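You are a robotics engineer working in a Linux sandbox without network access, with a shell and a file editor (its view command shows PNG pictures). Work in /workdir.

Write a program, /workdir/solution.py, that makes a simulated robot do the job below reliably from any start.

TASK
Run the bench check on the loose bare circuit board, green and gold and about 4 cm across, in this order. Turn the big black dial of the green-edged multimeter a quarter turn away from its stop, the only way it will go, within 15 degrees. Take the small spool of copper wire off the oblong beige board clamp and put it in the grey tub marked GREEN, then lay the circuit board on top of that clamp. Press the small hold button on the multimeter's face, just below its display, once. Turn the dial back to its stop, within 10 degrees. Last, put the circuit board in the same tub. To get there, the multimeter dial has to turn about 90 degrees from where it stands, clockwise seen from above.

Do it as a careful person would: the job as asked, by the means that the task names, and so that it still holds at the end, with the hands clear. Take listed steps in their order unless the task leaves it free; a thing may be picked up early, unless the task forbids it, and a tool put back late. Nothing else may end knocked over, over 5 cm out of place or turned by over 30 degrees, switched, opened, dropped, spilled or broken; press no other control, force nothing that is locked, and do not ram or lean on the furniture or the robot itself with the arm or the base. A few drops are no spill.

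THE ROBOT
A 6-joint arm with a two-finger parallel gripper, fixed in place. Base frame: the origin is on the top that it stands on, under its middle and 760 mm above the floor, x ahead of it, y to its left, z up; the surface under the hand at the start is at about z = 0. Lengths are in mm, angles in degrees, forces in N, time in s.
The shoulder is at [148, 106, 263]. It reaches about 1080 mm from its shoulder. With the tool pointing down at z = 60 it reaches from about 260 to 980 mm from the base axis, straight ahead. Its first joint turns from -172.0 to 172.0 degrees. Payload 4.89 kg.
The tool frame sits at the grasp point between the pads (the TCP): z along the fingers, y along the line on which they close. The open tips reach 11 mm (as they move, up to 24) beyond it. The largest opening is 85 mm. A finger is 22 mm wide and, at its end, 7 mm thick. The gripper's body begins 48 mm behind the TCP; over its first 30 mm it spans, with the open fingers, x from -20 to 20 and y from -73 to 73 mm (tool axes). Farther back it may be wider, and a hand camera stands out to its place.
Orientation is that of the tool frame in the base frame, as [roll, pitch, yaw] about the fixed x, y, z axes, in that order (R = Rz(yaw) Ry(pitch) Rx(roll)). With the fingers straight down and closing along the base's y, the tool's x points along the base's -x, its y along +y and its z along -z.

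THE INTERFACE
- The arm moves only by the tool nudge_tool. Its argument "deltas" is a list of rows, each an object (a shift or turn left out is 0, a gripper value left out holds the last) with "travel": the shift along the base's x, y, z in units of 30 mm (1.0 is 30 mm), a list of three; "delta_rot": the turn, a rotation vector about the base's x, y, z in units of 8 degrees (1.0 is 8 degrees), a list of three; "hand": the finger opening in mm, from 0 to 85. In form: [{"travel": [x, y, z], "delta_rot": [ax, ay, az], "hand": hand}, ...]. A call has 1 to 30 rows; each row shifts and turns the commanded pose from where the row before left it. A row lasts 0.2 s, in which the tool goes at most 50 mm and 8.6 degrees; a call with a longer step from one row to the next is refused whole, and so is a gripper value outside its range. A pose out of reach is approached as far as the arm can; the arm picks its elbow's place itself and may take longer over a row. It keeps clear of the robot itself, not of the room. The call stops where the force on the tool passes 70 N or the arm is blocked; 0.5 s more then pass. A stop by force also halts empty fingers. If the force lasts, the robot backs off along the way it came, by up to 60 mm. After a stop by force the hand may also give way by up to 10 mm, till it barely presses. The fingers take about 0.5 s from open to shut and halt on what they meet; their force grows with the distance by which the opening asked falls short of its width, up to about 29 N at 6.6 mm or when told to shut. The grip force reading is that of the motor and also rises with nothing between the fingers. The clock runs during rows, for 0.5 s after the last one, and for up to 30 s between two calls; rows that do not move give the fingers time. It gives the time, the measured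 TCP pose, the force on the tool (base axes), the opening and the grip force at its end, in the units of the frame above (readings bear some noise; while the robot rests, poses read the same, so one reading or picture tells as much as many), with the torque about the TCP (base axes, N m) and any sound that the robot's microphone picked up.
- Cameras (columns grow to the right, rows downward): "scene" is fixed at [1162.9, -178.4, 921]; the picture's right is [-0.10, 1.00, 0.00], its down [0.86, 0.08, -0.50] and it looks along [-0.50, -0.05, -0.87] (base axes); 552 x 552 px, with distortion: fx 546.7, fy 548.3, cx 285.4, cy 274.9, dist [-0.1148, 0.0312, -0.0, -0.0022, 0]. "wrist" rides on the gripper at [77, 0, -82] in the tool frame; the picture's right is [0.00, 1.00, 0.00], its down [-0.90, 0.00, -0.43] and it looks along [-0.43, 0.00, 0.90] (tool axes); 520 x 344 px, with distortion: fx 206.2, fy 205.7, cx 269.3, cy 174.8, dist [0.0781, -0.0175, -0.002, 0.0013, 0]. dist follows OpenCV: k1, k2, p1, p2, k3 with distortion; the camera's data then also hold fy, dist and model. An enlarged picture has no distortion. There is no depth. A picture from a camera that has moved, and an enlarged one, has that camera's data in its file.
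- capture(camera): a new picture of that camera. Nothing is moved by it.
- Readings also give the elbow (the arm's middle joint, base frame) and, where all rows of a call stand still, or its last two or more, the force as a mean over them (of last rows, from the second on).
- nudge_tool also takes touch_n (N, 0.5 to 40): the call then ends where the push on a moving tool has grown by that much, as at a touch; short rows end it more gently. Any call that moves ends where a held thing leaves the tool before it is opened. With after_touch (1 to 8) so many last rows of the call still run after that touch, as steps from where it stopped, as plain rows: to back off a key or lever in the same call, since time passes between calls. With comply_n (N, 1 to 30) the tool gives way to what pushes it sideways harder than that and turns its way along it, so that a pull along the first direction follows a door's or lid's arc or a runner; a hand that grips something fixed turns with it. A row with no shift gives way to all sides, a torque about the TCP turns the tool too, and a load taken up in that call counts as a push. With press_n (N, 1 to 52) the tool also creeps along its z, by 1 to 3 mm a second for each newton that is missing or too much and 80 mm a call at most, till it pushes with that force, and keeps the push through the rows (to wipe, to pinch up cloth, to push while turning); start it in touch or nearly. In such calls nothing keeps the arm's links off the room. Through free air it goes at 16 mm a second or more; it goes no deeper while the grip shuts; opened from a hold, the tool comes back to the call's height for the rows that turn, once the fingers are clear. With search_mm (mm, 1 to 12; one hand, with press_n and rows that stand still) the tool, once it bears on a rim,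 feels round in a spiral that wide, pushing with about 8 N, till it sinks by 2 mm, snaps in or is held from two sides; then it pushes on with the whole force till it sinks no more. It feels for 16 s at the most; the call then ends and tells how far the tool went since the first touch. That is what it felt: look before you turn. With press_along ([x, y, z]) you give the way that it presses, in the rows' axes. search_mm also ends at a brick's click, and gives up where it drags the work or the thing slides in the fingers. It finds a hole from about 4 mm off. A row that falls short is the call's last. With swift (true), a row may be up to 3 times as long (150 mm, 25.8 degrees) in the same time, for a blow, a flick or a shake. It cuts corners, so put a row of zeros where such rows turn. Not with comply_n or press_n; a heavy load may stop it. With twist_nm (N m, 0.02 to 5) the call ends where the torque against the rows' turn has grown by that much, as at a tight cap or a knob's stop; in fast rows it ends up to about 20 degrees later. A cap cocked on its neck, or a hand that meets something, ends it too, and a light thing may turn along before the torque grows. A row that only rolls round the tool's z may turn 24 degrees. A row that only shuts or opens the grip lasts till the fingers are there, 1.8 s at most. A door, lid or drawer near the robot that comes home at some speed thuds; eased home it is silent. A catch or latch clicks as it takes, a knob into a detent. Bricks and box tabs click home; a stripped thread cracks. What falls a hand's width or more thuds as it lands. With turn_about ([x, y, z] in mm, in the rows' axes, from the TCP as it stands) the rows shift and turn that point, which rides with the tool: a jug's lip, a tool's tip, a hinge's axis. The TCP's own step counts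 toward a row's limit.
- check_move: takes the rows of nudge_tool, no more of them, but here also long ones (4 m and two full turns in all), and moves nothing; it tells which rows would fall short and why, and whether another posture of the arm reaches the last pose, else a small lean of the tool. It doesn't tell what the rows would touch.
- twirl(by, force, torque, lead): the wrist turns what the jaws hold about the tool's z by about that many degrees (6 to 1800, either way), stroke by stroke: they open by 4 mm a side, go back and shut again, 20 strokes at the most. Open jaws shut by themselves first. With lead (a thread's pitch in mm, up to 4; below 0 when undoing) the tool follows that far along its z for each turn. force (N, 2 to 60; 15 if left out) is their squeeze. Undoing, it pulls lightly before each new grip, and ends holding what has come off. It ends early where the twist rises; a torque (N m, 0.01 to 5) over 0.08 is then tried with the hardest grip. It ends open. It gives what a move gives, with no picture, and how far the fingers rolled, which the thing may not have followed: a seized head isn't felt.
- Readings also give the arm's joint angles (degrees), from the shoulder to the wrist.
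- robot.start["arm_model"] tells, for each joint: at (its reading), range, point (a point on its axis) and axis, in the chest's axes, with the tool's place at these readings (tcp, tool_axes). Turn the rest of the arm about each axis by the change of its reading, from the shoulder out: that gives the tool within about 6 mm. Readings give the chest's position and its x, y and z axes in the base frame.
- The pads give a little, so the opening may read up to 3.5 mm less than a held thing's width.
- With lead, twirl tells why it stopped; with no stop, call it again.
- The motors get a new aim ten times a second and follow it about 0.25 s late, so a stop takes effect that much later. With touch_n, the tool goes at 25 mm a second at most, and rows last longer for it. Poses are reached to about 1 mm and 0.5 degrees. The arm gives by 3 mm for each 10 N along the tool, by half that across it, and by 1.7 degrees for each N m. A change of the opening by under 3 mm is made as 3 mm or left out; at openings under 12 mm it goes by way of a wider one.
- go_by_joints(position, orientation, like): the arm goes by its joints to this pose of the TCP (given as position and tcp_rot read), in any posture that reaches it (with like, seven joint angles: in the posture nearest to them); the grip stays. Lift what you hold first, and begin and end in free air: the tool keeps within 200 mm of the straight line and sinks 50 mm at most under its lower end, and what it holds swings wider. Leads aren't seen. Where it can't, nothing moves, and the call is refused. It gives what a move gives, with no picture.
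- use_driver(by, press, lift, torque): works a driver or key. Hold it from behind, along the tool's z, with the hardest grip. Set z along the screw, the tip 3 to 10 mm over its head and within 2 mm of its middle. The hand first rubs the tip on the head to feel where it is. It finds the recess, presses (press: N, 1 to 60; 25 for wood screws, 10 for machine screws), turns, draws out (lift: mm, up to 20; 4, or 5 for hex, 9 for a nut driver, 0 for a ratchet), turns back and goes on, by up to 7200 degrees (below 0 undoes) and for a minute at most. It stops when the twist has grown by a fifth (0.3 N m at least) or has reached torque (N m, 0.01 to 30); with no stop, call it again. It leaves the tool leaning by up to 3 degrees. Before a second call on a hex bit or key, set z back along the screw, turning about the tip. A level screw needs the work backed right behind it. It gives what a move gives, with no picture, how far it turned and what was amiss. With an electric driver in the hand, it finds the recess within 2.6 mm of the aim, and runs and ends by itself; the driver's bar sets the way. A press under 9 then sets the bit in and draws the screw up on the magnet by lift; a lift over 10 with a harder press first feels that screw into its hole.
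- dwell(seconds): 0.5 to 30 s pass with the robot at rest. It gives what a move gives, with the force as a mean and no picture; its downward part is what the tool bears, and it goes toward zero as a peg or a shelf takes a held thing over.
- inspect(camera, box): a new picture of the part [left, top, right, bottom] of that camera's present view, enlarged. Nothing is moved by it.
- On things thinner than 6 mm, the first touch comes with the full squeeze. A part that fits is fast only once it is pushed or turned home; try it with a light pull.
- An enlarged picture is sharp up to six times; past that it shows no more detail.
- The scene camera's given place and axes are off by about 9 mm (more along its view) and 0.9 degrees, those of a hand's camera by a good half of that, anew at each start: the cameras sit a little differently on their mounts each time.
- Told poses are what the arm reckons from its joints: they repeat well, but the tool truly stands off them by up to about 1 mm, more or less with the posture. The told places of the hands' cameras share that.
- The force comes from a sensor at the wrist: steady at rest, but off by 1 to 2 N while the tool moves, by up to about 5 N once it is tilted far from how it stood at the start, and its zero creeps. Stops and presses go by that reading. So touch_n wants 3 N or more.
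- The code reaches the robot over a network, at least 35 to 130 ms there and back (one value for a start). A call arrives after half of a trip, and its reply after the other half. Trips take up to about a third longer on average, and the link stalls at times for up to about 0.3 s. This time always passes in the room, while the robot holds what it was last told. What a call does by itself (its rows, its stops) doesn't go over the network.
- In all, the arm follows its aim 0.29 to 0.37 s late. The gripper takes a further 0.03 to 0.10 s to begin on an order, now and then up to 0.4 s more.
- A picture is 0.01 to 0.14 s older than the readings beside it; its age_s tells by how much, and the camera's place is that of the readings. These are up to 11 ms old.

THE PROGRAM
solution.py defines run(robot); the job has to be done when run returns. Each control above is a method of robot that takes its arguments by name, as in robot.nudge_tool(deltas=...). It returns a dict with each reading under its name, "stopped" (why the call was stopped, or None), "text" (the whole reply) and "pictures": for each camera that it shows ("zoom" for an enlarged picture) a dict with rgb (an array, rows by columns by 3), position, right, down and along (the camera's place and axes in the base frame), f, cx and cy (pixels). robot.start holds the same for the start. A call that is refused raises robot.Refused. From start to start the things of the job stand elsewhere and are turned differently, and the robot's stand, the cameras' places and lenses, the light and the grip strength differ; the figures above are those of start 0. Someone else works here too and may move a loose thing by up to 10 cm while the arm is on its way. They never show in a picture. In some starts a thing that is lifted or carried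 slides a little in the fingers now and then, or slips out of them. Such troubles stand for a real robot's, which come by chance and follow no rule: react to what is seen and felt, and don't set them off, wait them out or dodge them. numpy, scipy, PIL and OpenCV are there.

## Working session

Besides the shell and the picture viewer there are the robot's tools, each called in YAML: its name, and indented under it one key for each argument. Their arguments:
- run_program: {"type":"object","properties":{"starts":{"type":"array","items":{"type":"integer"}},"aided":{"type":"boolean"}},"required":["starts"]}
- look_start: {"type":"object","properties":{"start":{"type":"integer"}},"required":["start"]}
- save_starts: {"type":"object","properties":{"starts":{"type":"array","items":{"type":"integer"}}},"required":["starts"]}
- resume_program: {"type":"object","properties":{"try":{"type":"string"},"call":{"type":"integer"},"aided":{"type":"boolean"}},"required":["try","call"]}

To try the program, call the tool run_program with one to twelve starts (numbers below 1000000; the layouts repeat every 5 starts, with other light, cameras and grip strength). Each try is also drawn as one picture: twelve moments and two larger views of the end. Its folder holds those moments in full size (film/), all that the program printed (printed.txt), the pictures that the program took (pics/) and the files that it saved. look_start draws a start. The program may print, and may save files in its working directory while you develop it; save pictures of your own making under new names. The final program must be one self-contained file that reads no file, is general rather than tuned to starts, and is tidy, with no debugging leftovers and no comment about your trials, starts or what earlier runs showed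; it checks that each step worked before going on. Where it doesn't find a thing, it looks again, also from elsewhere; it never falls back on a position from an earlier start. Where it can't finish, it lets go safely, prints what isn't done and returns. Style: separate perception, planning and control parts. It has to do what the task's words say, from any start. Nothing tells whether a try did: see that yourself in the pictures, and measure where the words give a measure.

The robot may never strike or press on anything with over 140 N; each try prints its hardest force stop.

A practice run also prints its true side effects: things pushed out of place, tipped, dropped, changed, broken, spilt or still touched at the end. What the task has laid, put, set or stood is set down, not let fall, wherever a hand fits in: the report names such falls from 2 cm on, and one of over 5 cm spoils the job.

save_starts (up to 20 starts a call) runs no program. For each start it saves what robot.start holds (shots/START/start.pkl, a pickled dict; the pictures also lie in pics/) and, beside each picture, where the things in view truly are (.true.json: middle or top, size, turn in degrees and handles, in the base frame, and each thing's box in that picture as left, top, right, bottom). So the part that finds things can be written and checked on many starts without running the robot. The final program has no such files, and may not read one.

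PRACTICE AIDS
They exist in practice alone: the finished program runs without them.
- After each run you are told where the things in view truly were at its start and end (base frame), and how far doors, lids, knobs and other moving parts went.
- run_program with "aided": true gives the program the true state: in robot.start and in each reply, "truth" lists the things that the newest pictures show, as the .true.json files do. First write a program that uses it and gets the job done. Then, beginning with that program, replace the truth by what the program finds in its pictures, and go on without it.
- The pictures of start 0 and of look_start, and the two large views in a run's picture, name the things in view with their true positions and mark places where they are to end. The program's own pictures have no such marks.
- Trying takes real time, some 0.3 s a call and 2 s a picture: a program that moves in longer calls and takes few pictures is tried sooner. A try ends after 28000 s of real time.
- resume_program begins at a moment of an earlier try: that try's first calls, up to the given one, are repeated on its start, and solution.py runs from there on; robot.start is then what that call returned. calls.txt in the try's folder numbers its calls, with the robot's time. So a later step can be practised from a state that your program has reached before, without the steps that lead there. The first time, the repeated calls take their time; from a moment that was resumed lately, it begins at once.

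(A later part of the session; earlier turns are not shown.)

```bash
cd /workdir && cat src/f_job.py
```

```text
# ======================================================================= the job

CARRY_PACE = 22


class Job:
    """The steps of the bench check. Each looks first, and returns True once it sees its work done."""

    def __init__(self, robot):
        self.arm = Arm(robot)
        self.eyes = Eyes(robot, self.arm)
        self.bench = None
        self.meter, self.tub, self.clamp = Thing(METER), Thing(TUB), Thing(CLAMP)
        self.spool, self.board = Thing(SPOOL, FALLEN_SPOOL), Thing(BOARD, FALLEN_BOARD)
        self.load = None        # the loose thing in the fingers
        self.held = None        # its pose in the tool's frame
        self.taken = None       # from the tub's middle to the spool, once that is in it
        self.dial_stop = None
        self.pressed = False
        self.search_rounds = 0
        self.missed_grasps = 0
        self.layings = 0

    # ------------------------------------------------------------ finding things

    def travel(self, goal, opening=None):
        self.arm.move(*self.bench.route(self.arm.aim, goal), opening=opening)

    def reachable(self, options):
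        """The first of these poses that the arm can travel to."""
        for goal in options:
            if self.arm.reaches(*self.bench.route(self.arm.aim, strained(goal))):
                return goal
        return None

    def within_reach(self, frame):
        """The pose or, if the arm can't take it, the same with the least lean that it can."""
        for option in pitched(frame):
            if self.arm.reaches(option):
                return option
        raise Failure("the place is out of reach")

    def locate(self, wanted):
        """A thing's pose. If it isn't known, look over the bench for it and for whatever else is missing."""
        if wanted.pose is not None:
            return wanted.pose
        stations = self.bench.stations(self.search_rounds)
        self.search_rounds += 1
        things = dict.fromkeys((wanted, self.tub, self.spool, self.board))
        while stations and any(thing.pose is None for thing in things):
            station = stations.pop(np.argmin([distance(place(frame), place(self.arm.aim)) for frame in stations]))
            if self.reachable([station]) is None:
                continue
            self.travel(station, opening=20)
            view = self.eyes.wide()
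            for thing in things:
                if thing.pose is None:
                    self.eyes.search(thing, view, ground_in_view(station), 330)
        if wanted.pose is None:
            raise Failure(f"the {wanted.name} is nowhere to be seen")
        return wanted.pose

    def observe(self, thing, viewpoints, opening):
        """Go and measure a thing from close by, following it if it has been moved."""
        for _ in range(4):
            expected, model = self.locate(thing), thing.model
            viewpoint = self.reachable(viewpoints())
            if viewpoint is None:
                raise Failure(f"the {thing.name} is out of reach")
            self.travel(viewpoint, opening)
            seen = self.eyes.find_again(thing)
            if seen and thing.model is model and distance(place(seen.pose), place(expected)) < 20:
                return seen
        raise Failure(f"the {thing.name} could not be measured")

    def spot_meter(self):
        """Get a rough pose of the meter, from the fixed camera or else from the hand's."""
        seen = self.eyes.search(self.meter, self.eyes.wide("scene"), 250 * X, 1050, "scene")
        for swing in (0, 90, -180):
            if seen:
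                break
            self.rise(0 * X)
            self.arm.move(self.arm.aim @ turn(Z, swing), opening=20)
            seen = self.eyes.search(self.meter, self.eyes.wide(), level(place(self.arm.aim)), 750)
        if seen is None:
            raise Failure("the multimeter is nowhere to be seen")
        self.meter.pose = resting(METER, seen.pose, 0)

    def rise(self, drift):
        """Feel the way up from wherever the hand starts, to above the lamp."""
        start = self.arm.aim
        if start[2, 3] < OVER_LAMP - 2 and self.arm.feel(pose(drift) @ at_height(start, OVER_LAMP), force=8, pace=5):
            self.arm.feel(pose(3 * drift) @ start, force=8, pace=5)

    def get_bearings(self):
        """Find the meter and with it the bench's open side, and calibrate the hand's camera on it."""
        if self.bench is None:
            self.spot_meter()
            self.bench = Bench(self.meter.pose)
            if self.bench.depth(place(self.arm.aim)) > 30:
                self.rise(25 * self.bench.front)
        sightings = [self.observe(self.meter, lambda: meter_views(self.meter.pose, back=160, lean=16), opening=26)]
        for lean, forward, roll in ((8, 0, -55), (32, -5, 80), (8, 22, 165), (8, 22, -150), (32, -5, 0)):
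            views = meter_views(self.meter.pose, 100, lean, forward, roll)
            view = self.reachable(views) if len(sightings) < 4 else None
            if view is not None:
                self.travel(view)
                seen = self.eyes.confirm(METER, self.meter.pose)
                sightings += [seen] if seen else []
        if len(sightings) < 3:
            raise Failure("too few views of the multimeter")
        meter, miss = self.eyes.calibrate(sightings)
        if miss > 1.0:
            raise Failure("the views of the multimeter disagree")
        self.meter.pose, self.bench = meter, Bench(meter)
        self.eyes.in_bounds = self.bench.is_open
        return True

    def hover(self, thing, hand, opening, guarded=0):
        """Bring the hand close to a thing, feeling the last mm of the way, for a last look. Returns the shift seen."""
        self.arm.move(backed_off(hand, guarded), pace=30, opening=opening)
        if guarded:
            self.creep(hand, f"near the {thing.name}", pace=5)
        found = self.eyes.at_hand(thing.model, thing.pose)
        if found is None or distance(level(place(found)), level(place(thing.pose))) > 4:
            raise Failure(f"the {thing.name} has moved")
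        return pose(level(place(found) - place(thing.pose)))

    def creep(self, goal, where, pace=3, leeway=3):
        """Go a last stretch on which the fingers should touch nothing."""
        if self.arm.feel(goal, force=6, pace=pace) and distance(place(self.arm.pose), place(goal)) > leeway:
            raise Failure(f"the fingers met something {where}")

    # ----------------------------------------------------------------- the meter

    def measure_meter(self):
        return self.observe(self.meter, lambda: meter_views(self.meter.pose, back=85), opening=26).pose

    def set_dial(self, turned):
        """Bring the dial to so many degrees clockwise from its stop."""
        meter = self.measure_meter()
        angle = pointer_angle(self.eyes.enlarged(carry(meter, 30 * np.vstack([np.eye(3), -np.eye(3)]))), meter)
        if angle is None:
            raise Failure("the dial's pointer can't be read")
        if self.dial_stop is None:
            self.dial_stop = angle
        goal = self.dial_stop + turned
        if abs(angle - goal) < 5:
            return True
        poses = self.plan_dial_turn(meter, angle, goal)
        self.hover(self.meter, backed_off(poses[0], 50), 26)
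        self.creep(backed_off(poses[0], 12), "above the dial", pace=5)
        self.arm.settle()
        self.creep(poses[0], "above the dial")
        self.arm.grip(RIDGE_WIDTH, give=3.6)
        self.arm.follow(poses[1:])
        self.arm.fingers(26)
        self.arm.move(backed_off(self.arm.aim, 50), pace=20)
        return False

    def plan_dial_turn(self, meter, start, end):
        """The turn with the least lean that the arm reaches with a little to spare."""
        for lean in (0, 3, 6, 9, 13):
            for flipped in (False, True):
                poses = dial_turn(meter, start, end, lean, flipped)
                if min(map(roll_margin, poses)) > 18 and self.arm.reaches(*map(strained, poses[::4] + poses[-1:])):
                    return poses
        raise Failure("the dial is out of reach")

    def press_button(self):
        if self.pressed:
            return True
        meter = self.measure_meter()
        self.hover(self.meter, button_touch(meter, 45), 0)
        self.creep(button_touch(meter, 7), "above the button", pace=5)
        self.arm.settle()
        touched = False
        for _ in range(2):
            if not self.pressed:
                touched |= self.arm.feel(button_touch(meter, -8), force=6, pace=1)
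                self.pressed = self.arm.clicked
        self.arm.move(button_touch(meter, 45), pace=15)
        if touched and not self.pressed:
            # Without a click, a push on a button that was where it was sought still counts as the one press.
            self.pressed = distance(carry(self.measure_meter(), BUTTON), carry(meter, BUTTON)) < 3
        return self.pressed

    # -------------------------------------------------------------- picking things up

    def take_hold(self, thing, frame):
        self.load, self.held, thing.handled = thing, np.linalg.inv(self.arm.pose) @ frame, True

    def look_in_hand(self):
        """Measure how the load sits in the fingers: it may have slid."""
        found = self.eyes.at_hand(self.load.model, self.arm.pose @ self.held)
        if found is not None:
            self.held = np.linalg.inv(self.arm.pose) @ found

    def spool_grasp(self):
        """The pose of the fingertips on the spool, upright or on its side, and its width between them."""
        if self.spool.model is SPOOL:
            return self.bench.spool_grasp(self.spool.pose), SPOOL_WIDTH
        by_faces = tilt(self.spool.pose) > 75 and self.missed_grasps % 2 == 0
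        return self.bench.fallen_spool_grasp(self.spool.pose, by_faces), SPOOL_HEIGHT if by_faces else SPOOL_WIDTH

    def take_spool(self):
        tips, width = self.spool_grasp()
        self.missed_grasps += 1
        grasp = self.within_reach(with_tips_at(tips, width))
        correction = self.hover(self.spool, backed_off(grasp, 28), width + 16, guarded=15)
        self.arm.move(correction @ backed_off(grasp, 26))
        self.arm.settle()
        self.creep(correction @ grasp, "beside the spool", pace=4, leeway=6)
        self.take_hold(self.spool, correction @ self.spool.pose)
        self.arm.grip(width, give=4)
        self.arm.move(at_height(self.arm.aim, max(self.arm.aim[2, 3] + 12, 63)), pace=8)
        self.missed_grasps = 0

    def take_board(self):
        """Lift the board by its two straight edges. True if it is then held square and fast."""
        board, opening = self.board.pose, BOARD_WIDTH + 6
        width = BOARD_WIDTH * np.linalg.norm(level(axis(board, X)))
        rise = BOARD_WIDTH / 2 * (np.sin(np.radians(tilt(board))) + abs(board[2, 0]))
        self.missed_grasps += 1
        grasp = self.within_reach(with_tips_at(self.bench.board_grasp(board), opening))
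        correction = self.hover(self.board, backed_off(grasp, 10 + rise), opening, guarded=25)
        board, grasp = correction @ board, correction @ grasp
        self.creep(backed_off(grasp, 6 + rise), "beside the board")
        self.arm.settle()
        grounded = self.arm.feel(backed_off(grasp, -7))
        overlap = carry(np.linalg.inv(grasp), place(self.arm.pose))[2]
        if overlap < -2.5:
            raise Failure("the fingers met something beside the board")
        self.take_hold(self.board, board)
        shallow = grounded and overlap < 4.5
        if shallow:
            self.seat_board(board, width)
        self.arm.grip(width, give=1.2)
        raised = self.bench.depth(place(board)) > 15
        self.arm.move(at_height(self.arm.aim, max(self.arm.pose[2, 3] + 12, 54 if raised else 38) + rise), pace=5)
        self.missed_grasps = 0
        return tilt(board) < ASKEW and (self.bench.has_room(board) or not shallow)

    def seat_board(self, board, width):
        """Work a board that lies flat up between the pads.

        The tips are pressed on the table, or they would ride over the thin edge. Then the hand rocks
        with a light grip, and each time the table pushes one overhanging end of the board further in.
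        """
        touch = self.arm.aim
        self.arm.follow([backed_off(touch, -8)])
        self.arm.grip(width, give=1.2, short=3)
        upright = backed_off(touch, -2)
        self.arm.follow([upright])
        side = -np.sign(axis(upright, X) @ axis(board, Y))
        for angle in (10, 15, 20, 25, 25):
            angle = min(angle, self.bench.rock_angle(upright, side))
            if angle:
                self.arm.follow(rocking(upright, side, angle, 3))
            side = -side
        self.held = pose((0, 0, tip_reach(BOARD_WIDTH) - 4), self.held[:3, :3])

    def slide_board(self):
        """Slide the board with a fingertip out of a place where it can't be grasped."""
        push, way = self.bench.board_push(self.board.pose)
        self.arm.move(shift(z=40) @ push, pace=30, opening=0)
        self.creep(shift(z=8) @ push, "above the board", pace=5)
        if self.arm.feel(shift(z=-5) @ push):
            pressing = shift(z=-2) @ self.arm.aim
            self.arm.follow([pressing] + path(pressing, pose(way) @ pressing, 6))
            self.board.pose = pose(way) @ self.board.pose
        self.arm.move(shift(z=50) @ self.arm.aim, pace=15)
        self.missed_grasps = 0

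    def pick_board(self):
        """True with the board ready to be carried, False if it had to be brought to a better place first."""
        board = self.board.pose
        cramped = tilt(board) < ASKEW and not self.bench.has_room(board)
        if board[2, 3] < PLATE_TOP - 2 and (cramped or self.missed_grasps >= 3):
            self.slide_board()
        elif self.take_board():
            return True
        else:
            self.lay_aside()
        return False

    # ------------------------------------------------------------ putting things down

    def bring(self, goal, target):
        """Carry the load to `goal()`, a pose near its target, until the target is seen from there where it should be."""
        for attempt in range(3):
            expected = place(target.pose)
            self.arm.move(*([goal()] if attempt else self.bench.carry_route(self.arm.aim, goal())), pace=CARRY_PACE)
            if not self.eyes.find_again(target):
                raise Failure(f"the {target.name} is not where it was")
            if distance(level(place(target.pose)), level(expected)) < 10:
                break
        self.look_in_hand()

    def release(self, height):
        """Let go of the load, which bears on a surface at about this height, and draw back."""
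        self.load.pose, self.load = resting(self.load.model, self.arm.pose @ self.held, height), None
        self.arm.fingers(min(85, self.arm.opening + 10))
        self.arm.move(shift(z=12) @ self.arm.aim, shift(z=60) @ self.arm.aim, pace=12)

    def set_down(self, goal, height):
        if not self.arm.feel(shift(z=-12) @ goal, force=3.5, pace=1.2):
            raise Failure("there is nothing under the load")
        self.release(height)

    def lay_aside(self):
        """Set the load down on the free table in front of the bench."""
        hand = self.bench.hand(self.bench.free_spot(place(self.arm.aim)) + FINGERTIP * Z, level(axis(self.arm.aim, X)))
        hand = shift(z=overhang(self.load.model, hand @ self.held, 0)) @ hand
        self.arm.move(self.bench.in_lane(self.arm.aim), shift(z=12) @ hand, pace=CARRY_PACE)
        self.set_down(hand, 0)

    def put_in_tub(self):
        def goal(height):
            tips = self.bench.tub_place(self.tub.pose, self.taken)
            frame = with_tips_at(tips, self.arm.opening) @ shift(x=-self.held[0, 3])
            return shift(z=height + overhang(self.load.model, frame @ self.held, place(tips)[2])) @ frame

        crossing = TUB_RIM - TUB_FLOOR + 7
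        self.bring(lambda: pose(110 * self.bench.front) @ goal(crossing), self.tub)
        self.arm.move(at_height(self.arm.aim, goal(crossing)[2, 3]), goal(crossing), goal(9), pace=CARRY_PACE)
        self.set_down(goal(0), self.tub.pose[2, 3] + TUB_FLOOR)

    def lay_on_clamp(self):
        def goal():
            return self.within_reach(self.bench.clamp_place(self.clamp.pose, self.held))

        self.bring(lambda: shift(z=13) @ goal(), self.clamp)
        final = goal()
        self.arm.move(shift(z=13) @ final, shift(z=5) @ final, pace=10)
        self.arm.settle()
        self.layings += 1
        self.set_down(final, carry(self.clamp.pose, JAW)[2])

    def is_in_tub(self, thing):
        """Whether a thing that was just seen lies in the tub as that stands now."""
        if distance(place(thing.pose), place(self.tub.pose)) > 150:
            return False
        seen = self.eyes.confirm(TUB, self.tub.pose)
        if seen:
            self.tub.pose = seen.pose
        return lies_in(self.tub.pose, place(thing.pose))

    # ------------------------------------------------------------------ the steps

    def spool_to_tub(self):
        self.locate(self.tub)
        self.observe(self.spool, lambda: self.bench.views_of(self.spool_grasp()[0]), opening=43)
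        if self.is_in_tub(self.spool):
            self.taken = place(self.spool.pose) - place(self.tub.pose)
            return True
        if self.clamp.pose is None:
            self.eyes.search(self.clamp, self.eyes.wide(), level(place(self.spool.pose)), 40)
        self.take_spool()
        self.put_in_tub()
        return False

    def measure_board(self):
        self.observe(self.board, lambda: self.bench.views_of(self.bench.board_grasp(self.board.pose)), opening=52)

    def board_to_clamp(self):
        self.locate(self.clamp)
        self.measure_board()
        if lies_on_jaw(self.clamp.pose, self.board.pose) or self.layings > 2 and lies_on(self.clamp.pose, self.board.pose):
            return True
        if self.pick_board():
            self.lay_on_clamp()
        return False

    def board_to_tub(self):
        self.locate(self.tub)
        self.measure_board()
        if self.is_in_tub(self.board):
            return True
        if self.pick_board():
            self.put_in_tub()
        return False

    # --------------------------------------------------------------- the sequence

    def let_go(self):
        """After trouble: set down whatever is held, note where it is and lift the hand clear."""
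        if self.load and self.arm.holding:
            with suppress(Failure):
                self.lay_aside()
        if self.load and self.arm.holding:
            with suppress(Failure):
                self.arm.feel(at_height(self.arm.aim, 10), pace=2)
        with suppress(Failure):
            if self.load:
                self.release(0)
            elif self.arm.holding or self.arm.aim[2, 3] < 110:
                self.arm.fingers(min(85, self.arm.opening + 14 * bool(self.arm.holding)))
                self.arm.move(backed_off(self.arm.aim, 60), pace=15)

    def complete(self, name, step):
        """Repeat a step until it sees its work done."""
        for _ in range(20):
            try:
                if step():
                    return True
            except Failure as trouble:
                print(f"Trouble in '{name}': {trouble}")
                self.let_go()
        return False

    def run(self):
        """Do the steps in order, and return the names of those that are not done."""
        steps = [("find the multimeter", self.get_bearings),
                 ("turn the dial a quarter turn", lambda: self.set_dial(90)),
                 ("put the spool in the tub", self.spool_to_tub),
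                 ("lay the board on the clamp", self.board_to_clamp),
                 ("press the hold button", self.press_button),
                 ("turn the dial back", lambda: self.set_dial(0)),
                 ("put the board in the tub", self.board_to_tub)]
        while steps and self.complete(*steps[0]):
            print(f"Done: {steps.pop(0)[0]}")
        if self.bench:
            with suppress(Failure):
                self.arm.move(at_height(self.bench.in_lane(self.arm.aim), max(200, self.arm.aim[2, 3])))
        return [name for name, _ in steps]


def run(robot):
    undone = Job(robot).run()
    print("Not done: " + "; ".join(undone) if undone else "The bench check is done.")
```

```bash
cd /workdir && cat src/a_geometry.py src/b_models.py
```

```text
"""Bench check on a loose circuit board.

The file has four parts: geometry helpers, perception (models of the things and how
they are found in pictures), planning (where the hand has to be) and control (guarded
moves), followed by the job that ties them together. Lengths are in mm, angles in
degrees, forces in N; a pose is a 4 x 4 matrix in the robot's base frame.
"""
from contextlib import suppress
from dataclasses import dataclass
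from functools import lru_cache

import cv2
import numpy as np
from scipy.optimize import least_squares
from scipy.spatial.transform import Rotation

# ====================================================================== geometry

X, Y, Z = np.eye(3)


class Failure(Exception):
    """A step did not work out."""


def unit(vector):
    vector = np.asarray(vector, float)
    return vector / np.linalg.norm(vector, axis=-1, keepdims=True)


def level(vector):
    """The horizontal part of a vector."""
    return np.asarray(vector, float) * (1, 1, 0)


def pose(position=(0, 0, 0), rotation=np.eye(3)):
    matrix = np.eye(4)
    matrix[:3, :3], matrix[:3, 3] = rotation, position
    return matrix


def shift(x=0.0, y=0.0, z=0.0):
    return pose((x, y, z))


def turn(axis, degrees):
    return pose(rotation=Rotation.from_rotvec(unit(axis) * degrees, degrees=True).as_matrix())


def offset(values):
    """The pose for three shifts followed by a rotation vector."""
    return pose(values[:3], Rotation.from_rotvec(values[3:6], degrees=True).as_matrix())


def place(frame):
    return frame[:3, 3]


def axis(frame, vector):
    """A direction given in the frame's axes, in the base's axes."""
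    return frame[:3, :3] @ np.asarray(vector, float)


def carry(frame, points):
    """Points given in the frame, in the base frame."""
    return np.asarray(points, float) @ frame[:3, :3].T + place(frame)


def aimed(position, z_axis, x_towards):
    """The pose with this z axis whose x axis is as near as can be to a direction."""
    z_axis = unit(z_axis)
    x_axis = unit(x_towards - z_axis * np.dot(x_towards, z_axis))
    return pose(position, np.column_stack([x_axis, np.cross(z_axis, x_axis), z_axis]))


def at_height(frame, height):
    return shift(z=height - frame[2, 3]) @ frame


def heading(vector):
    return np.degrees(np.arctan2(vector[1], vector[0]))


def wrapped(degrees):
    return (degrees + 180) % 360 - 180


def rotation_between(start, end):
    """The rotation vector, in the base's axes, that turns one pose into the other."""
    return Rotation.from_matrix(end[:3, :3] @ start[:3, :3].T).as_rotvec(degrees=True)


def distance(a, b):
    return float(np.linalg.norm(np.asarray(a) - b))


def tilt(frame):
    """The angle between the frame's z axis and the vertical line."""
    return np.degrees(np.arccos(min(1.0, abs(frame[2, 2]))))


# ============================================================ perception: models

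def box(x0, y0, x1, y1):
    return np.array([(x0, y0), (x1, y0), (x1, y1), (x0, y1)], float)


def oval(x, y, radius_x, radius_y=None):
    angles = np.linspace(0, 2 * np.pi, 48, endpoint=False)
    return np.column_stack([x + radius_x * np.cos(angles), y + (radius_y or radius_x) * np.sin(angles)])


REDDER = 2


@dataclass
class Patch:
    """A level polygon of one colour. Later patches cover earlier ones; None is any colour."""
    corners: np.ndarray
    height: float
    colour: tuple


@dataclass
class Edge:
    """A line that runs anticlockwise round its surface, seen from above."""
    corners: np.ndarray
    height: object      # one for the whole line, or one for each corner
    contrast: int = 0   # +1: lighter than its surroundings, -1: darker, 0: different in any way, or REDDER
    facing: int = 0     # on a wall: +1 counts while the wall's outside is in view, -1 while it isn't
    closed: bool = True

    def samples(self, spacing):
        """Rows of (point, outward normal, contrast, facing) spread along the line."""
        corners = np.column_stack([self.corners, np.broadcast_to(self.height, len(self.corners))]).astype(float)
        if self.closed:
            corners = np.vstack([corners, corners[0]])
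        rows = []
        for corner, side in zip(corners, np.diff(corners, axis=0)):
            count = max(1, int(np.linalg.norm(side) / spacing))
            for share in (np.arange(count) + 1) / (count + 1):
                rows.append([*(corner + share * side), *unit(np.cross(side, Z)), self.contrast, self.facing])
        return rows


class Model:
    """What a thing looks like, in its own frame."""

    def __init__(self, name, patches, edges, grain, rest, sway, min_score, min_fit, turns=24, period=360,
                 stances=(shift(),), backdrops=(), min_colour=0.3, capture=None, faintest=2.0, plain=0.0, shiny=False):
        self.name = name
        self.grain = grain        # size of the smallest feature that the coarse search uses
        self.rest = rest          # its pose when it stands on the bench at the origin
        self.sway = np.array(sway, float)   # how far a fit may stray from a guess, per degree of freedom
        self.capture = capture or 0.8 * grain   # how far from a guess its edges are sought
        self.faintest = faintest                # weakest edge that counts, in grey levels per pixel
        self.plain = plain                      # lines thinner than this are wiped out before that
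        self.shiny = shiny                      # its brightness tells nothing, only its tint
        self.rests = [rest @ stance for stance in stances]   # the ways in which it may lie
        self.turns, self.period = turns, period
        self.min_score = min_score   # colour match that is worth a closer look
        self.min_fit = min_fit       # share of the edges that has to be seen to be sure
        self.min_colour = min_colour   # colour match that is needed with it
        rows = np.array([row for edge in edges for row in edge.samples(grain / 3)])
        self.edge_points, self.edge_normals = rows[:, :3], rows[:, 3:6]
        self.edge_contrast, self.edge_facing = rows[:, 6], rows[:, 7]
        self.spots, self.spot_patch = self._spots(patches)
        colours = [patch.colour or (0, 0, 0) for patch in patches]
        # The first patch may stand for what lies round the thing: its colour is then each backdrop's in turn.
        self.palettes = [np.float32([first if colour == colours[0] else colour for colour in colours])
                         for first in backdrops or colours[:1]]
        self.own_spots = self.spot_patch >= bool(backdrops)

    def aspect(self, frame, sight):
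        """The model that shows the thing to a camera in this direction, and that model's pose."""
        return self, frame

    def _spots(self, patches):
        """A grid of points over the patches, and for each the patch that shows there."""
        corners = np.vstack([patch.corners for patch in patches])
        low, high = corners.min(0), corners.max(0)
        counts = np.round((high - low) / self.grain).astype(int)
        xs, ys = (low[k] + (np.arange(counts[k]) + 0.5) * (high[k] - low[k]) / counts[k] for k in (0, 1))
        spots, owners = [], []
        for x in xs:
            for y in ys:
                inside = [k for k, patch in enumerate(patches)
                          if cv2.pointPolygonTest(np.float32(patch.corners), (x, y), False) > 0]
                if inside and patches[inside[-1]].colour:
                    spots.append((x, y, patches[inside[-1]].height))
                    owners.append(inside[-1])
        return np.array(spots), np.array(owners)


BENCH_GREY = (72, 70, 68)
MID_GREY = (120, 120, 120)
TUB_GREY = (175, 175, 175)
COPPER = (182, 108, 70)

# The meter's frame lies on its tilted face, at the dial's pivot, with y towards the display.
DIAL_TOP = 14.3
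RIDGE_WIDTH = 9
POINTER_SPAN = (9.5, 17.0)
BUTTON = np.array([-28.3, 44.3, 2.8])
PANEL = box(-34.56, -33.58, 34.56, 33.58)
DISPLAY = box(-31.3, 61.3, 31.3, 96.0)
METER = Model(
    "multimeter",
    [Patch(box(-45, -63, 45, 108), -3, (55, 135, 105)), Patch(box(-37, -58, 37, 108), 0, (90, 84, 76)),
     Patch(PANEL, 0, (205, 195, 170)), Patch(oval(0, 0, 20), 6, (42, 42, 42)),
     Patch(DISPLAY, 3, (125, 132, 105)), Patch(box(2, -63, 36, -40), 10, None)],
    [Edge(PANEL, 0, +1), Edge(DISPLAY, 3, +1)],
    grain=9, rest=shift(z=56) @ turn(X, 25.5), sway=(30, 30, 30, 5, 5, 20), min_score=0.4, min_fit=0.75)

# The tub's frame lies in the middle of its underside, with y along its length.
TUB_RIM = 45
TUB_FLOOR = 4


def tub_walls(half_width, half_length, height, facing):
    corners = box(-half_width, -half_length, half_width, half_length)
    return [Edge([a + 10 * unit(b - a), b - 10 * unit(b - a)], height, +1, facing, closed=False)
            for a, b in zip(corners, np.roll(corners, -1, axis=0))]


TUB = Model(
    "tub",
    [Patch(box(-72, -96, 72, 96), 25, BENCH_GREY), Patch(box(-60, -84, 60, 84), 25, None),
     Patch(box(-50, -72, 50, 72), TUB_RIM, TUB_GREY)],
    tub_walls(52.5, 75, TUB_RIM, -1) + tub_walls(52, 70.5, 1, +1),
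    grain=12, rest=shift(z=3), sway=(30, 30, 1.5, 0.2, 0.2, 20), min_score=0.5, min_fit=0.72,
    turns=12, period=180, capture=32, faintest=7, plain=4)

# The clamp's frame lies under the middle of its plate, with y towards its fixed jaw.
PLATE_TOP = 11
JAW = np.array([0.0, 1.0, 20.0])    # middle of the sliding jaw's top, the highest part of the clamp
CLAMP = Model(
    "board clamp",
    [Patch(box(-42, -56, 42, 70), 5, BENCH_GREY), Patch(box(-30, -56, 30, 49), PLATE_TOP, (150, 135, 90)),
     Patch(box(-5, -56, 5, 49), PLATE_TOP, (55, 55, 52)), Patch(box(-30, 49, 30, 57), 18, (100, 96, 90)),
     Patch(oval(0, -4, 17, 20), 25, None)],
    [Edge([(30, -54), (30, 46)], PLATE_TOP, +1, closed=False), Edge([(-30, 46), (-30, -54)], PLATE_TOP, +1, closed=False),
     Edge([(-28, -55.5), (-8, -55.5)], PLATE_TOP, +1, closed=False), Edge([(8, -55.5), (28, -55.5)], PLATE_TOP, +1, closed=False),
     Edge([(4.8, 16), (4.8, 45)], PLATE_TOP, -1, closed=False), Edge([(-4.8, 45), (-4.8, 16)], PLATE_TOP, -1, closed=False),
     Edge([(-28, 49.3), (28, 49.3)], 18, 0, closed=False), Edge([(28, 57), (-28, 57)], 18, +1, closed=False)],
    grain=7, rest=shift(), sway=(20, 20, 1.5, 0.2, 0.2, 20), min_score=0.35, min_fit=0.7)

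# The spool's frame lies in the middle of its top.
SPOOL_WIDTH = 27
SPOOL_HEIGHT = 18
HOLE = 5.4
SPOOL = Model(
    "spool",
    [Patch(oval(0, 0, SPOOL_WIDTH / 2), 0, (140, 132, 125)), Patch(oval(0, 0, HOLE), 0, (45, 42, 40))],
    [Edge(oval(0, 0, SPOOL_WIDTH / 2), 0), Edge(oval(0, 0, HOLE), 0, -1)],
    grain=2.7, rest=shift(z=SPOOL_HEIGHT), sway=(10, 10, 25, 1, 1, 0.01), min_score=0.65, min_fit=0.8,
    turns=1)


def spool_picture(angle):
    """The patches and edges of a spool whose axis is tipped from the line of sight, z, towards x."""
    def ring(radius, along):
        return carry(turn(Y, angle), np.column_stack([oval(0, 0, radius), np.broadcast_to(along, 48)]))

    def patch(colour, *rings):
        points = np.vstack(rings)
        return Patch(cv2.convexHull(np.float32(points[:, :2]))[:, 0], points[:, 2].mean(), colour)

    def edge(points, **kind):
        return Edge(points[:, :2], points[:, 2], **kind)

    rim, core, face, inside = SPOOL_WIDTH / 2, 11.5, SPOOL_HEIGHT / 2, 7.0
    patches = [patch(MID_GREY, ring(rim + 3, face + 3), ring(rim + 3, -face - 3)),
               patch(COPPER, ring(core, inside), ring(core, -inside)), patch(MID_GREY, ring(rim, face), ring(rim, inside))]
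    # The copper shows in a band between the rim of the near flange and the foot of the far one.
    across = np.linspace(core, -core, 17)
    near, far = (np.column_stack([-np.sqrt(radius ** 2 - across ** 2), across, np.full(17, along)]) @ turn(Y, angle)[:3, :3].T
                 for radius, along in ((rim, inside), (core, -inside)))
    showing = near[:, 0] > far[:, 0] + 1.5
    edges = [edge(np.vstack([far[showing], near[showing][::-1]]), contrast=REDDER)] if showing.any() else []
    if angle < 50:
        edges += [edge(ring(rim, face)[np.arange(-11, 12)], closed=False), edge(ring(HOLE, face)[::2], contrast=-1)]
    return patches, edges


class FallenSpool(Model):
    """The spool lying any way up. Its frame lies in its middle, with z along its axis."""

    def __init__(self, angle=0):
        super().__init__("fallen spool", *spool_picture(angle), grain=2.7, rest=shift(z=15), sway=(10, 10, 10, 40, 40, 0.01),
                         min_score=0.5, min_fit=0.62, min_colour=0.7, turns=12, capture=3, shiny=True,
                         stances=[turn(Y, lean) for lean in (90, 72, 55, 38, 20)])

    def aspect(self, frame, sight):
        spindle = axis(frame, Z) * np.copysign(1, axis(frame, Z) @ sight)
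        angle = np.degrees(np.arccos(min(1.0, spindle @ unit(sight))))
        return tipped_spool(round(angle)), aimed(place(frame), sight, spindle + 1e-6 * axis(frame, X))


tipped_spool = lru_cache(maxsize=None)(FallenSpool)
FALLEN_SPOOL = FallenSpool()

# The board's frame lies on its sheet, at its centre of weight, with y towards its tab.
BOARD_WIDTH = 42
BOARD_SHEET = 1.2
BOARD_OUTLINE = np.array([(-21, -16.5), (21, -16.5), (21, 13.5), (4, 13.5), (4, 19.5), (-8, 19.5), (-8, 11.4),
                          (-20.1, 15.4)])
BOARD_PATCHES = [
    Patch(BOARD_OUTLINE, 0, (122, 132, 98)), Patch(oval(0, 1, 14, 9), 1, (160, 112, 68)),
    Patch(box(-16, 4, -6, 11), 1, (108, 104, 102)), Patch(box(-4, -15.5, 7, -9), 1, (88, 90, 82)),
    Patch(box(2.5, 5, 9, 12), 1, (185, 140, 60)), Patch(box(-10, -9, 2, -2), 1, (175, 125, 58)),
    Patch(box(9, 3, 17, 11), 1, (180, 176, 168)), Patch(box(-16.5, -13, -10, -6.5), 1, (175, 168, 160))]
BOARD_EDGES = [Edge(BOARD_OUTLINE, 0, facing=-1), Edge(BOARD_OUTLINE, -0.7, facing=+1)]
BOARD_TRAITS = dict(grain=4, rest=shift(z=BOARD_SHEET), min_score=0.52, min_fit=0.75)
BOARD = Model("circuit board", [Patch(box(-28, -24, 28, 26), 0, BENCH_GREY)] + BOARD_PATCHES, BOARD_EDGES,
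              sway=(10, 10, 15, 3, 3, 20), backdrops=(BENCH_GREY, TUB_GREY), **BOARD_TRAITS)
# Where it has fallen on other things it may lean, and only its own pattern tells.
BOARD_LEANS = [(X, 0), (X, 20), (X, -20), (X, 35), (X, -35), (Y, 20), (Y, -20)]
FALLEN_BOARD = Model("fallen circuit board", BOARD_PATCHES, BOARD_EDGES, sway=(10, 10, 15, 8, 8, 20), min_colour=0.5,
                     stances=[shift()] + [shift(z=13) @ turn(*lean) for lean in BOARD_LEANS], **BOARD_TRAITS)
```

```bash
cd /workdir && cat src/c_vision.py
```

```text
# ============================================================ perception: pictures

# Lightness and two colour differences, weighted so that colour counts as much as light.
FEATURES = np.array([[0.33, 0.34, 0.33], [1.2, -1.2, 0.0], [0.4, 0.4, -0.8]], np.float32).T


class View:
    """A picture with its camera. `fingertip` is the outer corner of what the hand hides in it."""

    def __init__(self, picture, correction=np.eye(4), fingertip=None):
        self.rgb = np.asarray(picture["rgb"], np.float32)
        self.size = np.array(self.rgb.shape[1::-1])
        self.told = aimed(picture["position"], picture["along"], np.asarray(picture["right"]))
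        self.camera = self.told @ correction
        self.focal = np.array([picture["f"], picture.get("fy") or picture["f"]])
        self.centre = np.array([picture["cx"], picture["cy"]])
        self.lens = np.zeros(5) if picture.get("dist") is None else np.asarray(picture["dist"])
        self.blind = None if fingertip is None else np.abs(self.rays(fingertip))

    def rays(self, points, camera=None):
        camera = self.camera if camera is None else camera
        local = (np.asarray(points) - place(camera)) @ camera[:3, :3]
        return local[..., :2] / np.maximum(local[..., 2:], 1e-3)

    def project(self, points, camera=None):
        x, y = np.moveaxis(np.clip(self.rays(points, camera), -1.7, 1.7), -1, 0)
        k1, k2, p1, p2, k3 = self.lens
        r2 = x * x + y * y
        gain = 1 + r2 * (k1 + r2 * (k2 + r2 * k3))
        bent = [x * gain + 2 * p1 * x * y + p2 * (r2 + 2 * x * x), y * gain + p1 * (r2 + 2 * y * y) + 2 * p2 * x * y]
        return self.centre + self.focal * np.stack(bent, axis=-1)

    def sees(self, points, margin=1):
        pixels, rays = self.project(points), self.rays(points)
        seen = np.all((pixels > margin) & (pixels < self.size - 1 - margin) & (np.abs(rays) < 1.7), axis=-1)
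        if self.blind is not None:
            below = rays[..., 1] - self.blind[1]
            seen &= (below < 0) | (np.abs(rays[..., 0]) > self.blind[0] + 1.4 * below)
        return seen

    def scale(self, point):
        """Pixels per mm at a point."""
        return self.focal[0] / max(50.0, (point - place(self.camera)) @ axis(self.camera, Z))

    def blurred(self, sigma, thinnest=0):
        """The picture smoothed, and without lines thinner than so many pixels."""
        image = self.rgb if thinnest < 1 else np.float32(cv2.medianBlur(np.uint8(self.rgb), 2 * int(thinnest) + 1))
        return cv2.GaussianBlur(image, (0, 0), max(sigma, 0.3))


def colours_of(view, model, point):
    """The picture as a model's colours are compared with it, for a thing at this point."""
    image = view.blurred(0.3 * model.grain * view.scale(point))
    return image * MID_GREY[0] / (image.mean(-1, keepdims=True) + 3) if model.shiny else image


def read(image, pixels):
    """The image's values at a two-dimensional array of pixel positions."""
    return cv2.remap(image, np.float32(pixels), None, cv2.INTER_LINEAR, borderMode=cv2.BORDER_REPLICATE)


def agreement(shared, wanted, seen, model):
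    """Correlation from a covariance and two variances. A tint is the same in any light, so its strength counts too."""
    return shared / np.maximum(1, (wanted + seen) / 2 if model.shiny else np.sqrt(wanted * seen))


def likeness(sums, model, colours, spot_count):
    """Correlation of picture and model, from per-patch sums of (features, their square, 1)."""
    counts, totals = sums[..., 4], sums[..., :3]
    count = np.maximum(counts.sum(0), 1)
    model_mean = np.tensordot(counts, colours, (0, 0)) / count[..., None]
    seen_mean = totals.sum(0) / count[..., None]
    model_spread = np.tensordot(counts, (colours ** 2).sum(1), (0, 0)) / count - (model_mean ** 2).sum(-1)
    seen_spread = sums[..., 3].sum(0) / count - (seen_mean ** 2).sum(-1)
    shared = np.einsum("kijc,kc->ij", totals, colours) / count - (model_mean * seen_mean).sum(-1)
    model_spread = np.maximum(model_spread, 1)
    score = agreement(shared, model_spread, np.maximum(seen_spread, 0) + 0.05 * model_spread, model)
    return score * np.clip(count / spot_count * 1.6, 0, 1)


def scan(view, model, rest, centre, reach, fine=False, keep=1):
    """The best (score, pose) for the model standing within `reach` of `centre`, by its colours."""
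    step = model.grain / 3 * (1 if fine else 2)
    turns = model.turns * (3 if fine and model.turns > 1 else 1)
    stances = [turn(Z, k * model.period / turns) @ rest for k in range(turns)]
    aspects = [model.aspect(stance, place(view.camera) - centre if fine else Z) for stance in stances]
    spot_sets = [(carry(frame, look.spots), look.spot_patch) for look, frame in aspects]
    all_spots = np.vstack([spots for spots, _ in spot_sets])
    cells, border = int(reach / step), int(np.abs(all_spots[:, :2]).max() / step) + 2
    line = step * np.arange(-cells - border, cells + border + 1)
    ground = np.stack(np.meshgrid(line, line, [0.0], indexing="ij"), axis=-1)[:, :, 0] + centre
    layer_gap = max(2.0, step)
    image = colours_of(view, model, centre) @ FEATURES
    layers = {}
    for layer in set(np.round(all_spots[:, 2] / layer_gap)):
        points = ground + Z * layer * layer_gap
        values = read(image, view.project(points))
        stack = np.dstack([values, (values ** 2).sum(-1), np.ones(values.shape[:2], np.float32)])
        layers[layer] = stack * view.sees(points)[..., None]
    used = np.argwhere(layers[min(layers)][border:-border, border:-border, 4] > 0)
    if len(used) == 0:
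        return []
    low = np.maximum(used.min(0) - border, 0)
    size = np.minimum(used.max(0) + border, 2 * cells) + 1 - low
    best, best_stance = np.full(size, -1.0), np.zeros(size, int)
    for number, (spots, patches) in enumerate(spot_sets):
        starts = np.round(spots[:, :2] / step).astype(int) + border + low
        sums = np.zeros((len(model.palettes[0]), *size, 5), np.float32)
        for (i, j), layer, patch in zip(starts, np.round(spots[:, 2] / layer_gap), patches):
            sums[patch] += layers[layer][i:i + size[0], j:j + size[1]]
        score = np.max([likeness(sums, model, colours @ FEATURES, len(spots)) for colours in model.palettes], axis=0)
        best_stance[score > best] = number
        best = np.maximum(best, score)
    found, apart = [], int(0.6 * border)
    while len(found) < keep and best.max() > 0:
        i, j = np.unravel_index(best.argmax(), best.shape)
        found.append((best[i, j], pose(ground[i + low[0] + border, j + low[1] + border]) @ stances[best_stance[i, j]]))
        best[max(0, i - apart):i + apart, max(0, j - apart):j + apart] = -1
    return found


def colour_match(view, model, frame):
    """Correlation of the picture's colours with the model's own, at one pose."""
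    model, frame = model.aspect(frame, place(view.camera) - place(frame))
    points = carry(frame, model.spots)
    chosen = model.own_spots & view.sees(points)
    if chosen.sum() < 8:
        return 0.0
    image = colours_of(view, model, place(frame))
    seen, wanted = read(image, view.project(points[None, chosen]))[0], model.palettes[0][model.spot_patch[chosen]]
    seen, wanted = (((colours - colours.mean(0)) @ FEATURES).ravel() for colours in (seen, wanted))
    return float(agreement(seen @ wanted, wanted @ wanted, seen @ seen, model))


@dataclass
class Trace:
    """Where a picture shows a model's edge points, measured across the edges."""
    view: View
    points: np.ndarray
    normals: np.ndarray
    pixels: np.ndarray
    sought: float

    def misses(self, frame, camera=None):
        return ((self.view.project(carry(frame, self.points), camera) - self.pixels) * self.normals).sum(1)


def trace(view, model, frame, reach):
    """Look for the model's edges up to `reach` mm from where the pose puts them."""
    to_own = np.linalg.inv(frame)
    model, frame = model.aspect(frame, place(view.camera) - place(frame))
    points, outward = carry(frame, model.edge_points), model.edge_normals @ frame[:3, :3].T
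    showing = model.edge_facing * ((place(view.camera) - points) * outward).sum(1) >= 0
    chosen = showing & view.sees(points, 3)
    sought = max(chosen.sum(), 0.4 * showing.sum())
    if not chosen.any():
        return Trace(view, np.zeros((0, 3)), np.zeros((0, 2)), np.zeros((0, 2)), sought)
    span = max(2.5, reach * view.scale(place(frame)))
    points, outward, contrast = points[chosen], outward[chosen], model.edge_contrast[chosen, None]
    pixels = view.project(points)
    along = unit(view.project(points + 0.1 * np.cross(axis(frame, Z), outward)) - pixels)
    normals = along[:, ::-1] * (1, -1)
    normals *= np.sign(((view.project(points + 0.1 * outward) - pixels) * normals).sum(1))[:, None]
    steps = np.linspace(-span, span, 2 * int(2 * span) + 1)
    image = view.blurred(0.8, model.plain * view.scale(place(frame)))
    profile = np.mean([read(image, (pixels + side * along)[:, None] + steps[:, None] * normals[:, None])
                       for side in (-2, -1, 0, 1, 2)], axis=0)
    fall = -np.gradient(profile, steps, axis=1)
    paling = -100 * np.gradient(np.log(profile + 10) @ (1, -1, 0), steps, axis=1)
    strength = np.select([contrast == 0, contrast == REDDER], [np.linalg.norm(fall @ FEATURES, axis=-1), paling],
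                         contrast * fall.mean(-1))
    before, middle, after = strength[:, :-2], strength[:, 1:-1], strength[:, 2:]
    peaks = np.where((middle >= before) & (middle > after), middle, 0)
    best = np.argmax(peaks * np.exp(-(steps[1:-1] / span) ** 2), axis=1)
    pick = (np.arange(len(best)), best)
    bend = np.minimum(before[pick] - 2 * middle[pick] + after[pick], -1e-6)
    across = steps[best + 1] + (steps[1] - steps[0]) * (before[pick] - after[pick]) / (2 * bend)
    clear = peaks[pick] > model.faintest
    return Trace(view, carry(to_own, points[clear]), normals[clear], (pixels + across[:, None] * normals)[clear], sought)


def solve(traces, guess, sway, slack, mount_sway=()):
    """The pose that best explains the traces and, if it may sway too, the camera's correction."""
    spread = np.concatenate([sway, mount_sway])

    def errors(values):
        frame = guess @ offset(values[:6] * spread[:6])
        mount = offset(values[6:] * spread[6:]) if len(mount_sway) else None
        misses = np.concatenate([t.misses(frame, None if mount is None else t.view.told @ mount) for t in traces])
        softened = np.sign(misses) * np.sqrt(np.log1p((misses / slack) ** 2))
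        return np.concatenate([softened, values])

    values = least_squares(errors, np.zeros(len(spread)), x_scale="jac", max_nfev=40).x * spread
    return guess @ offset(values[:6]), offset(values[6:]) if len(mount_sway) else None


@dataclass
class Sighting:
    """A thing's pose, the share of its edges that the picture bears out, and how well its colours match."""
    pose: np.ndarray
    fit: float
    colour: float
    trace: Trace


def fit(view, model, guess, sway=None):
    """Settle a guessed pose on the edges in a picture. The lean is freed only once the place is found."""
    sway = model.sway if sway is None else np.asarray(sway, float)
    frame, scale = guess, view.scale(place(guess))
    for reach, lean in zip(np.geomspace(model.capture, 0.15 * model.grain, 5), (0.1, 0.1, 1, 1, 1)):
        found = trace(view, model, frame, reach)
        if len(found.points) < 0.5 * found.sought:
            return Sighting(frame, 0.0, 0.0, found)
        frame, _ = solve([found], frame, sway * (1, 1, 1, lean, lean, 1), max(0.4, 0.2 * reach * scale))
    found = trace(view, model, frame, 0.4 * model.grain)
    agreed = np.abs(found.misses(frame)) < max(1.0, 0.1 * model.grain * scale)
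    return Sighting(frame, agreed.sum() / found.sought, colour_match(view, model, frame), found)


def best_fit(view, model, guesses, sway=None):
    return max((fit(view, model, guess, sway) for guess in guesses), key=lambda seen: seen.fit + 0.3 * seen.colour)


def recognise(view, model, guess, reach):
    """The best of the fits from the guess, from the best colour match near it and, in doubt, from next to that."""
    ground = place(guess) - Z * model.rest[2, 3]
    matches = [match for rest in model.rests for _, match in scan(view, model, rest, ground, reach, fine=True)]
    seen = best_fit(view, model, [guess] + matches)
    if 0.3 < seen.fit < 0.92:
        seen = best_fit(view, model, [seen.pose @ pose(1.1 * model.grain * way) for way in (0 * X, X, -X, Y, -Y)])
    return seen


def pointer_angle(view, meter):
    """How far clockwise from its stop the dial's white pointer stands."""
    angles = np.arange(-180, 180, 0.5)
    ways = np.column_stack([np.sin(np.radians(angles)), np.cos(np.radians(angles)), 0 * angles])
    line = ways[:, None] * np.linspace(*POINTER_SPAN, 12)[:, None] + Z * DIAL_TOP
    light = view.blurred(0.35 * view.scale(place(meter))).mean(-1)
    middle, left, right = (read(light, view.project(carry(meter, line + side * np.cross(ways, Z)[:, None])))
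                           for side in (0, -2.0, 2.0))
    stripe = np.percentile(middle - np.maximum(left, right), 30, axis=1)
    if stripe.max() < 8:
        return None
    apart = wrapped(angles - angles[stripe.argmax()])
    weights = np.clip(stripe - stripe.max() / 2, 0, None) * (np.abs(apart) < 8)
    return angles[stripe.argmax()] + np.average(apart, weights=weights)


class Thing:
    """One of the job's things: the ways it can lie, and how and where it was last seen or left."""

    def __init__(self, *models):
        self.models, self.model, self.pose = models, models[0], None
        self.name = self.model.name
        self.handled = False    # only then can it have fallen over

    def ways(self):
        return sorted(self.models, key=lambda model: model is not self.model) if self.handled else [self.model]


class Eyes:
    """Takes pictures and finds things in them."""

    def __init__(self, robot, arm):
        self.robot, self.arm = robot, arm
        self.first = {camera: View(picture) for camera, picture in robot.start["pictures"].items()}
        self.mount = np.linalg.inv(arm.pose) @ self.first["wrist"].told
        self.correction = np.eye(4)
        self.in_bounds = lambda point: True     # where things are looked for

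    def _view(self, picture, camera, hidden=True):
        if camera == "scene":
            return View(picture)
        corner = (22 if self.arm.holding else 13, self.arm.opening / 2 + 14, FINGERTIP)
        return View(picture, self.correction, carry(self.arm.pose, corner) if hidden else None)

    def wide(self, camera="wrist"):
        return self._view(self.robot.capture(camera=camera)["pictures"][camera], camera)

    def enlarged(self, points, camera="wrist", hidden=True):
        """An enlarged picture that takes in these points."""
        lens = self.first[camera]
        pixels = lens.project(points, self.arm.pose @ self.mount @ self.correction if camera == "wrist" else None)
        low, high = np.clip(pixels.min(0), 0, lens.size), np.clip(pixels.max(0), 0, lens.size)
        half = lens.size / 2 * np.clip(((high - low) / lens.size).max(), 1 / 6, 0.95)
        middle = np.clip((low + high) / 2, half, lens.size - half)
        corners = [int(value) for value in (*(middle - half), *(middle + half))]
        return self._view(self.robot.inspect(camera=camera, box=corners)["pictures"]["zoom"], camera, hidden)

    def confirm(self, model, guess, camera="wrist", margin=14):
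        """Look closely at where a thing should be; a sighting if it is there."""
        outline = carry(guess, model.edge_points + margin * model.edge_normals)
        seen = recognise(self.enlarged(outline, camera), model, guess, margin)
        min_fit = model.min_fit * (1.0 if camera == "wrist" else 0.8)
        sure = seen.fit >= min_fit and seen.colour >= model.min_colour
        return seen if sure and self.in_bounds(place(seen.pose)) else None

    def at_hand(self, model, expected):
        """The pose of a thing at or between the fingers: as expected in case of doubt, None if it is gone."""
        view = self.enlarged(carry(expected, model.edge_points + 14 * model.edge_normals), hidden=model is METER)
        slides = [pose(axis(self.arm.pose, (x, 0, z))) @ expected for x in range(-12, 13, 4) for z in (-5, 0, 5)]
        slides.sort(key=lambda frame: -colour_match(view, model, frame))
        seen = best_fit(view, model, [expected] + slides[:2], (3, 3, 5, 10, 10, 5))
        if seen.fit >= 0.6 and seen.colour >= model.min_colour:
            return seen.pose
        return expected if colour_match(view, model, expected) >= model.min_colour else None

    def search(self, thing, view, centre, reach, camera="wrist"):
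        """Look closely at the likeliest places in a wide picture until the thing is found."""
        for model in thing.ways():
            matches = scan(view, model, model.rests[0], centre, reach, keep=10)
            for guess in [frame for score, frame in matches if score >= model.min_score and self.in_bounds(place(frame))][:4]:
                seen = self.confirm(model, guess, camera)
                if seen:
                    thing.model, thing.pose = model, seen.pose
                    return seen
        return None

    def find_again(self, thing):
        """Find a thing where it was, or near there if it has fallen or someone has moved it."""
        expected, thing.pose = thing.pose, None
        seen = self.confirm(thing.model, expected)
        if seen:
            thing.pose = seen.pose
        return seen or self.search(thing, self.wide(), level(place(expected)), 150)

    def calibrate(self, sightings):
        """Work out how the hand's camera sits on its mount from several sightings of the meter."""
        traces, meter = [seen.trace for seen in sightings], sightings[0].pose
        for slack in (8.0, 2.0, 0.7):
            meter, self.correction = solve(traces, meter, METER.sway, slack, (5, 5, 5, 0.7, 0.7, 0.7))
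        misses = np.concatenate([t.misses(meter, t.view.told @ self.correction) / t.view.scale(place(meter))
                                 for t in traces])
        return meter, np.percentile(np.abs(misses), 80)
```

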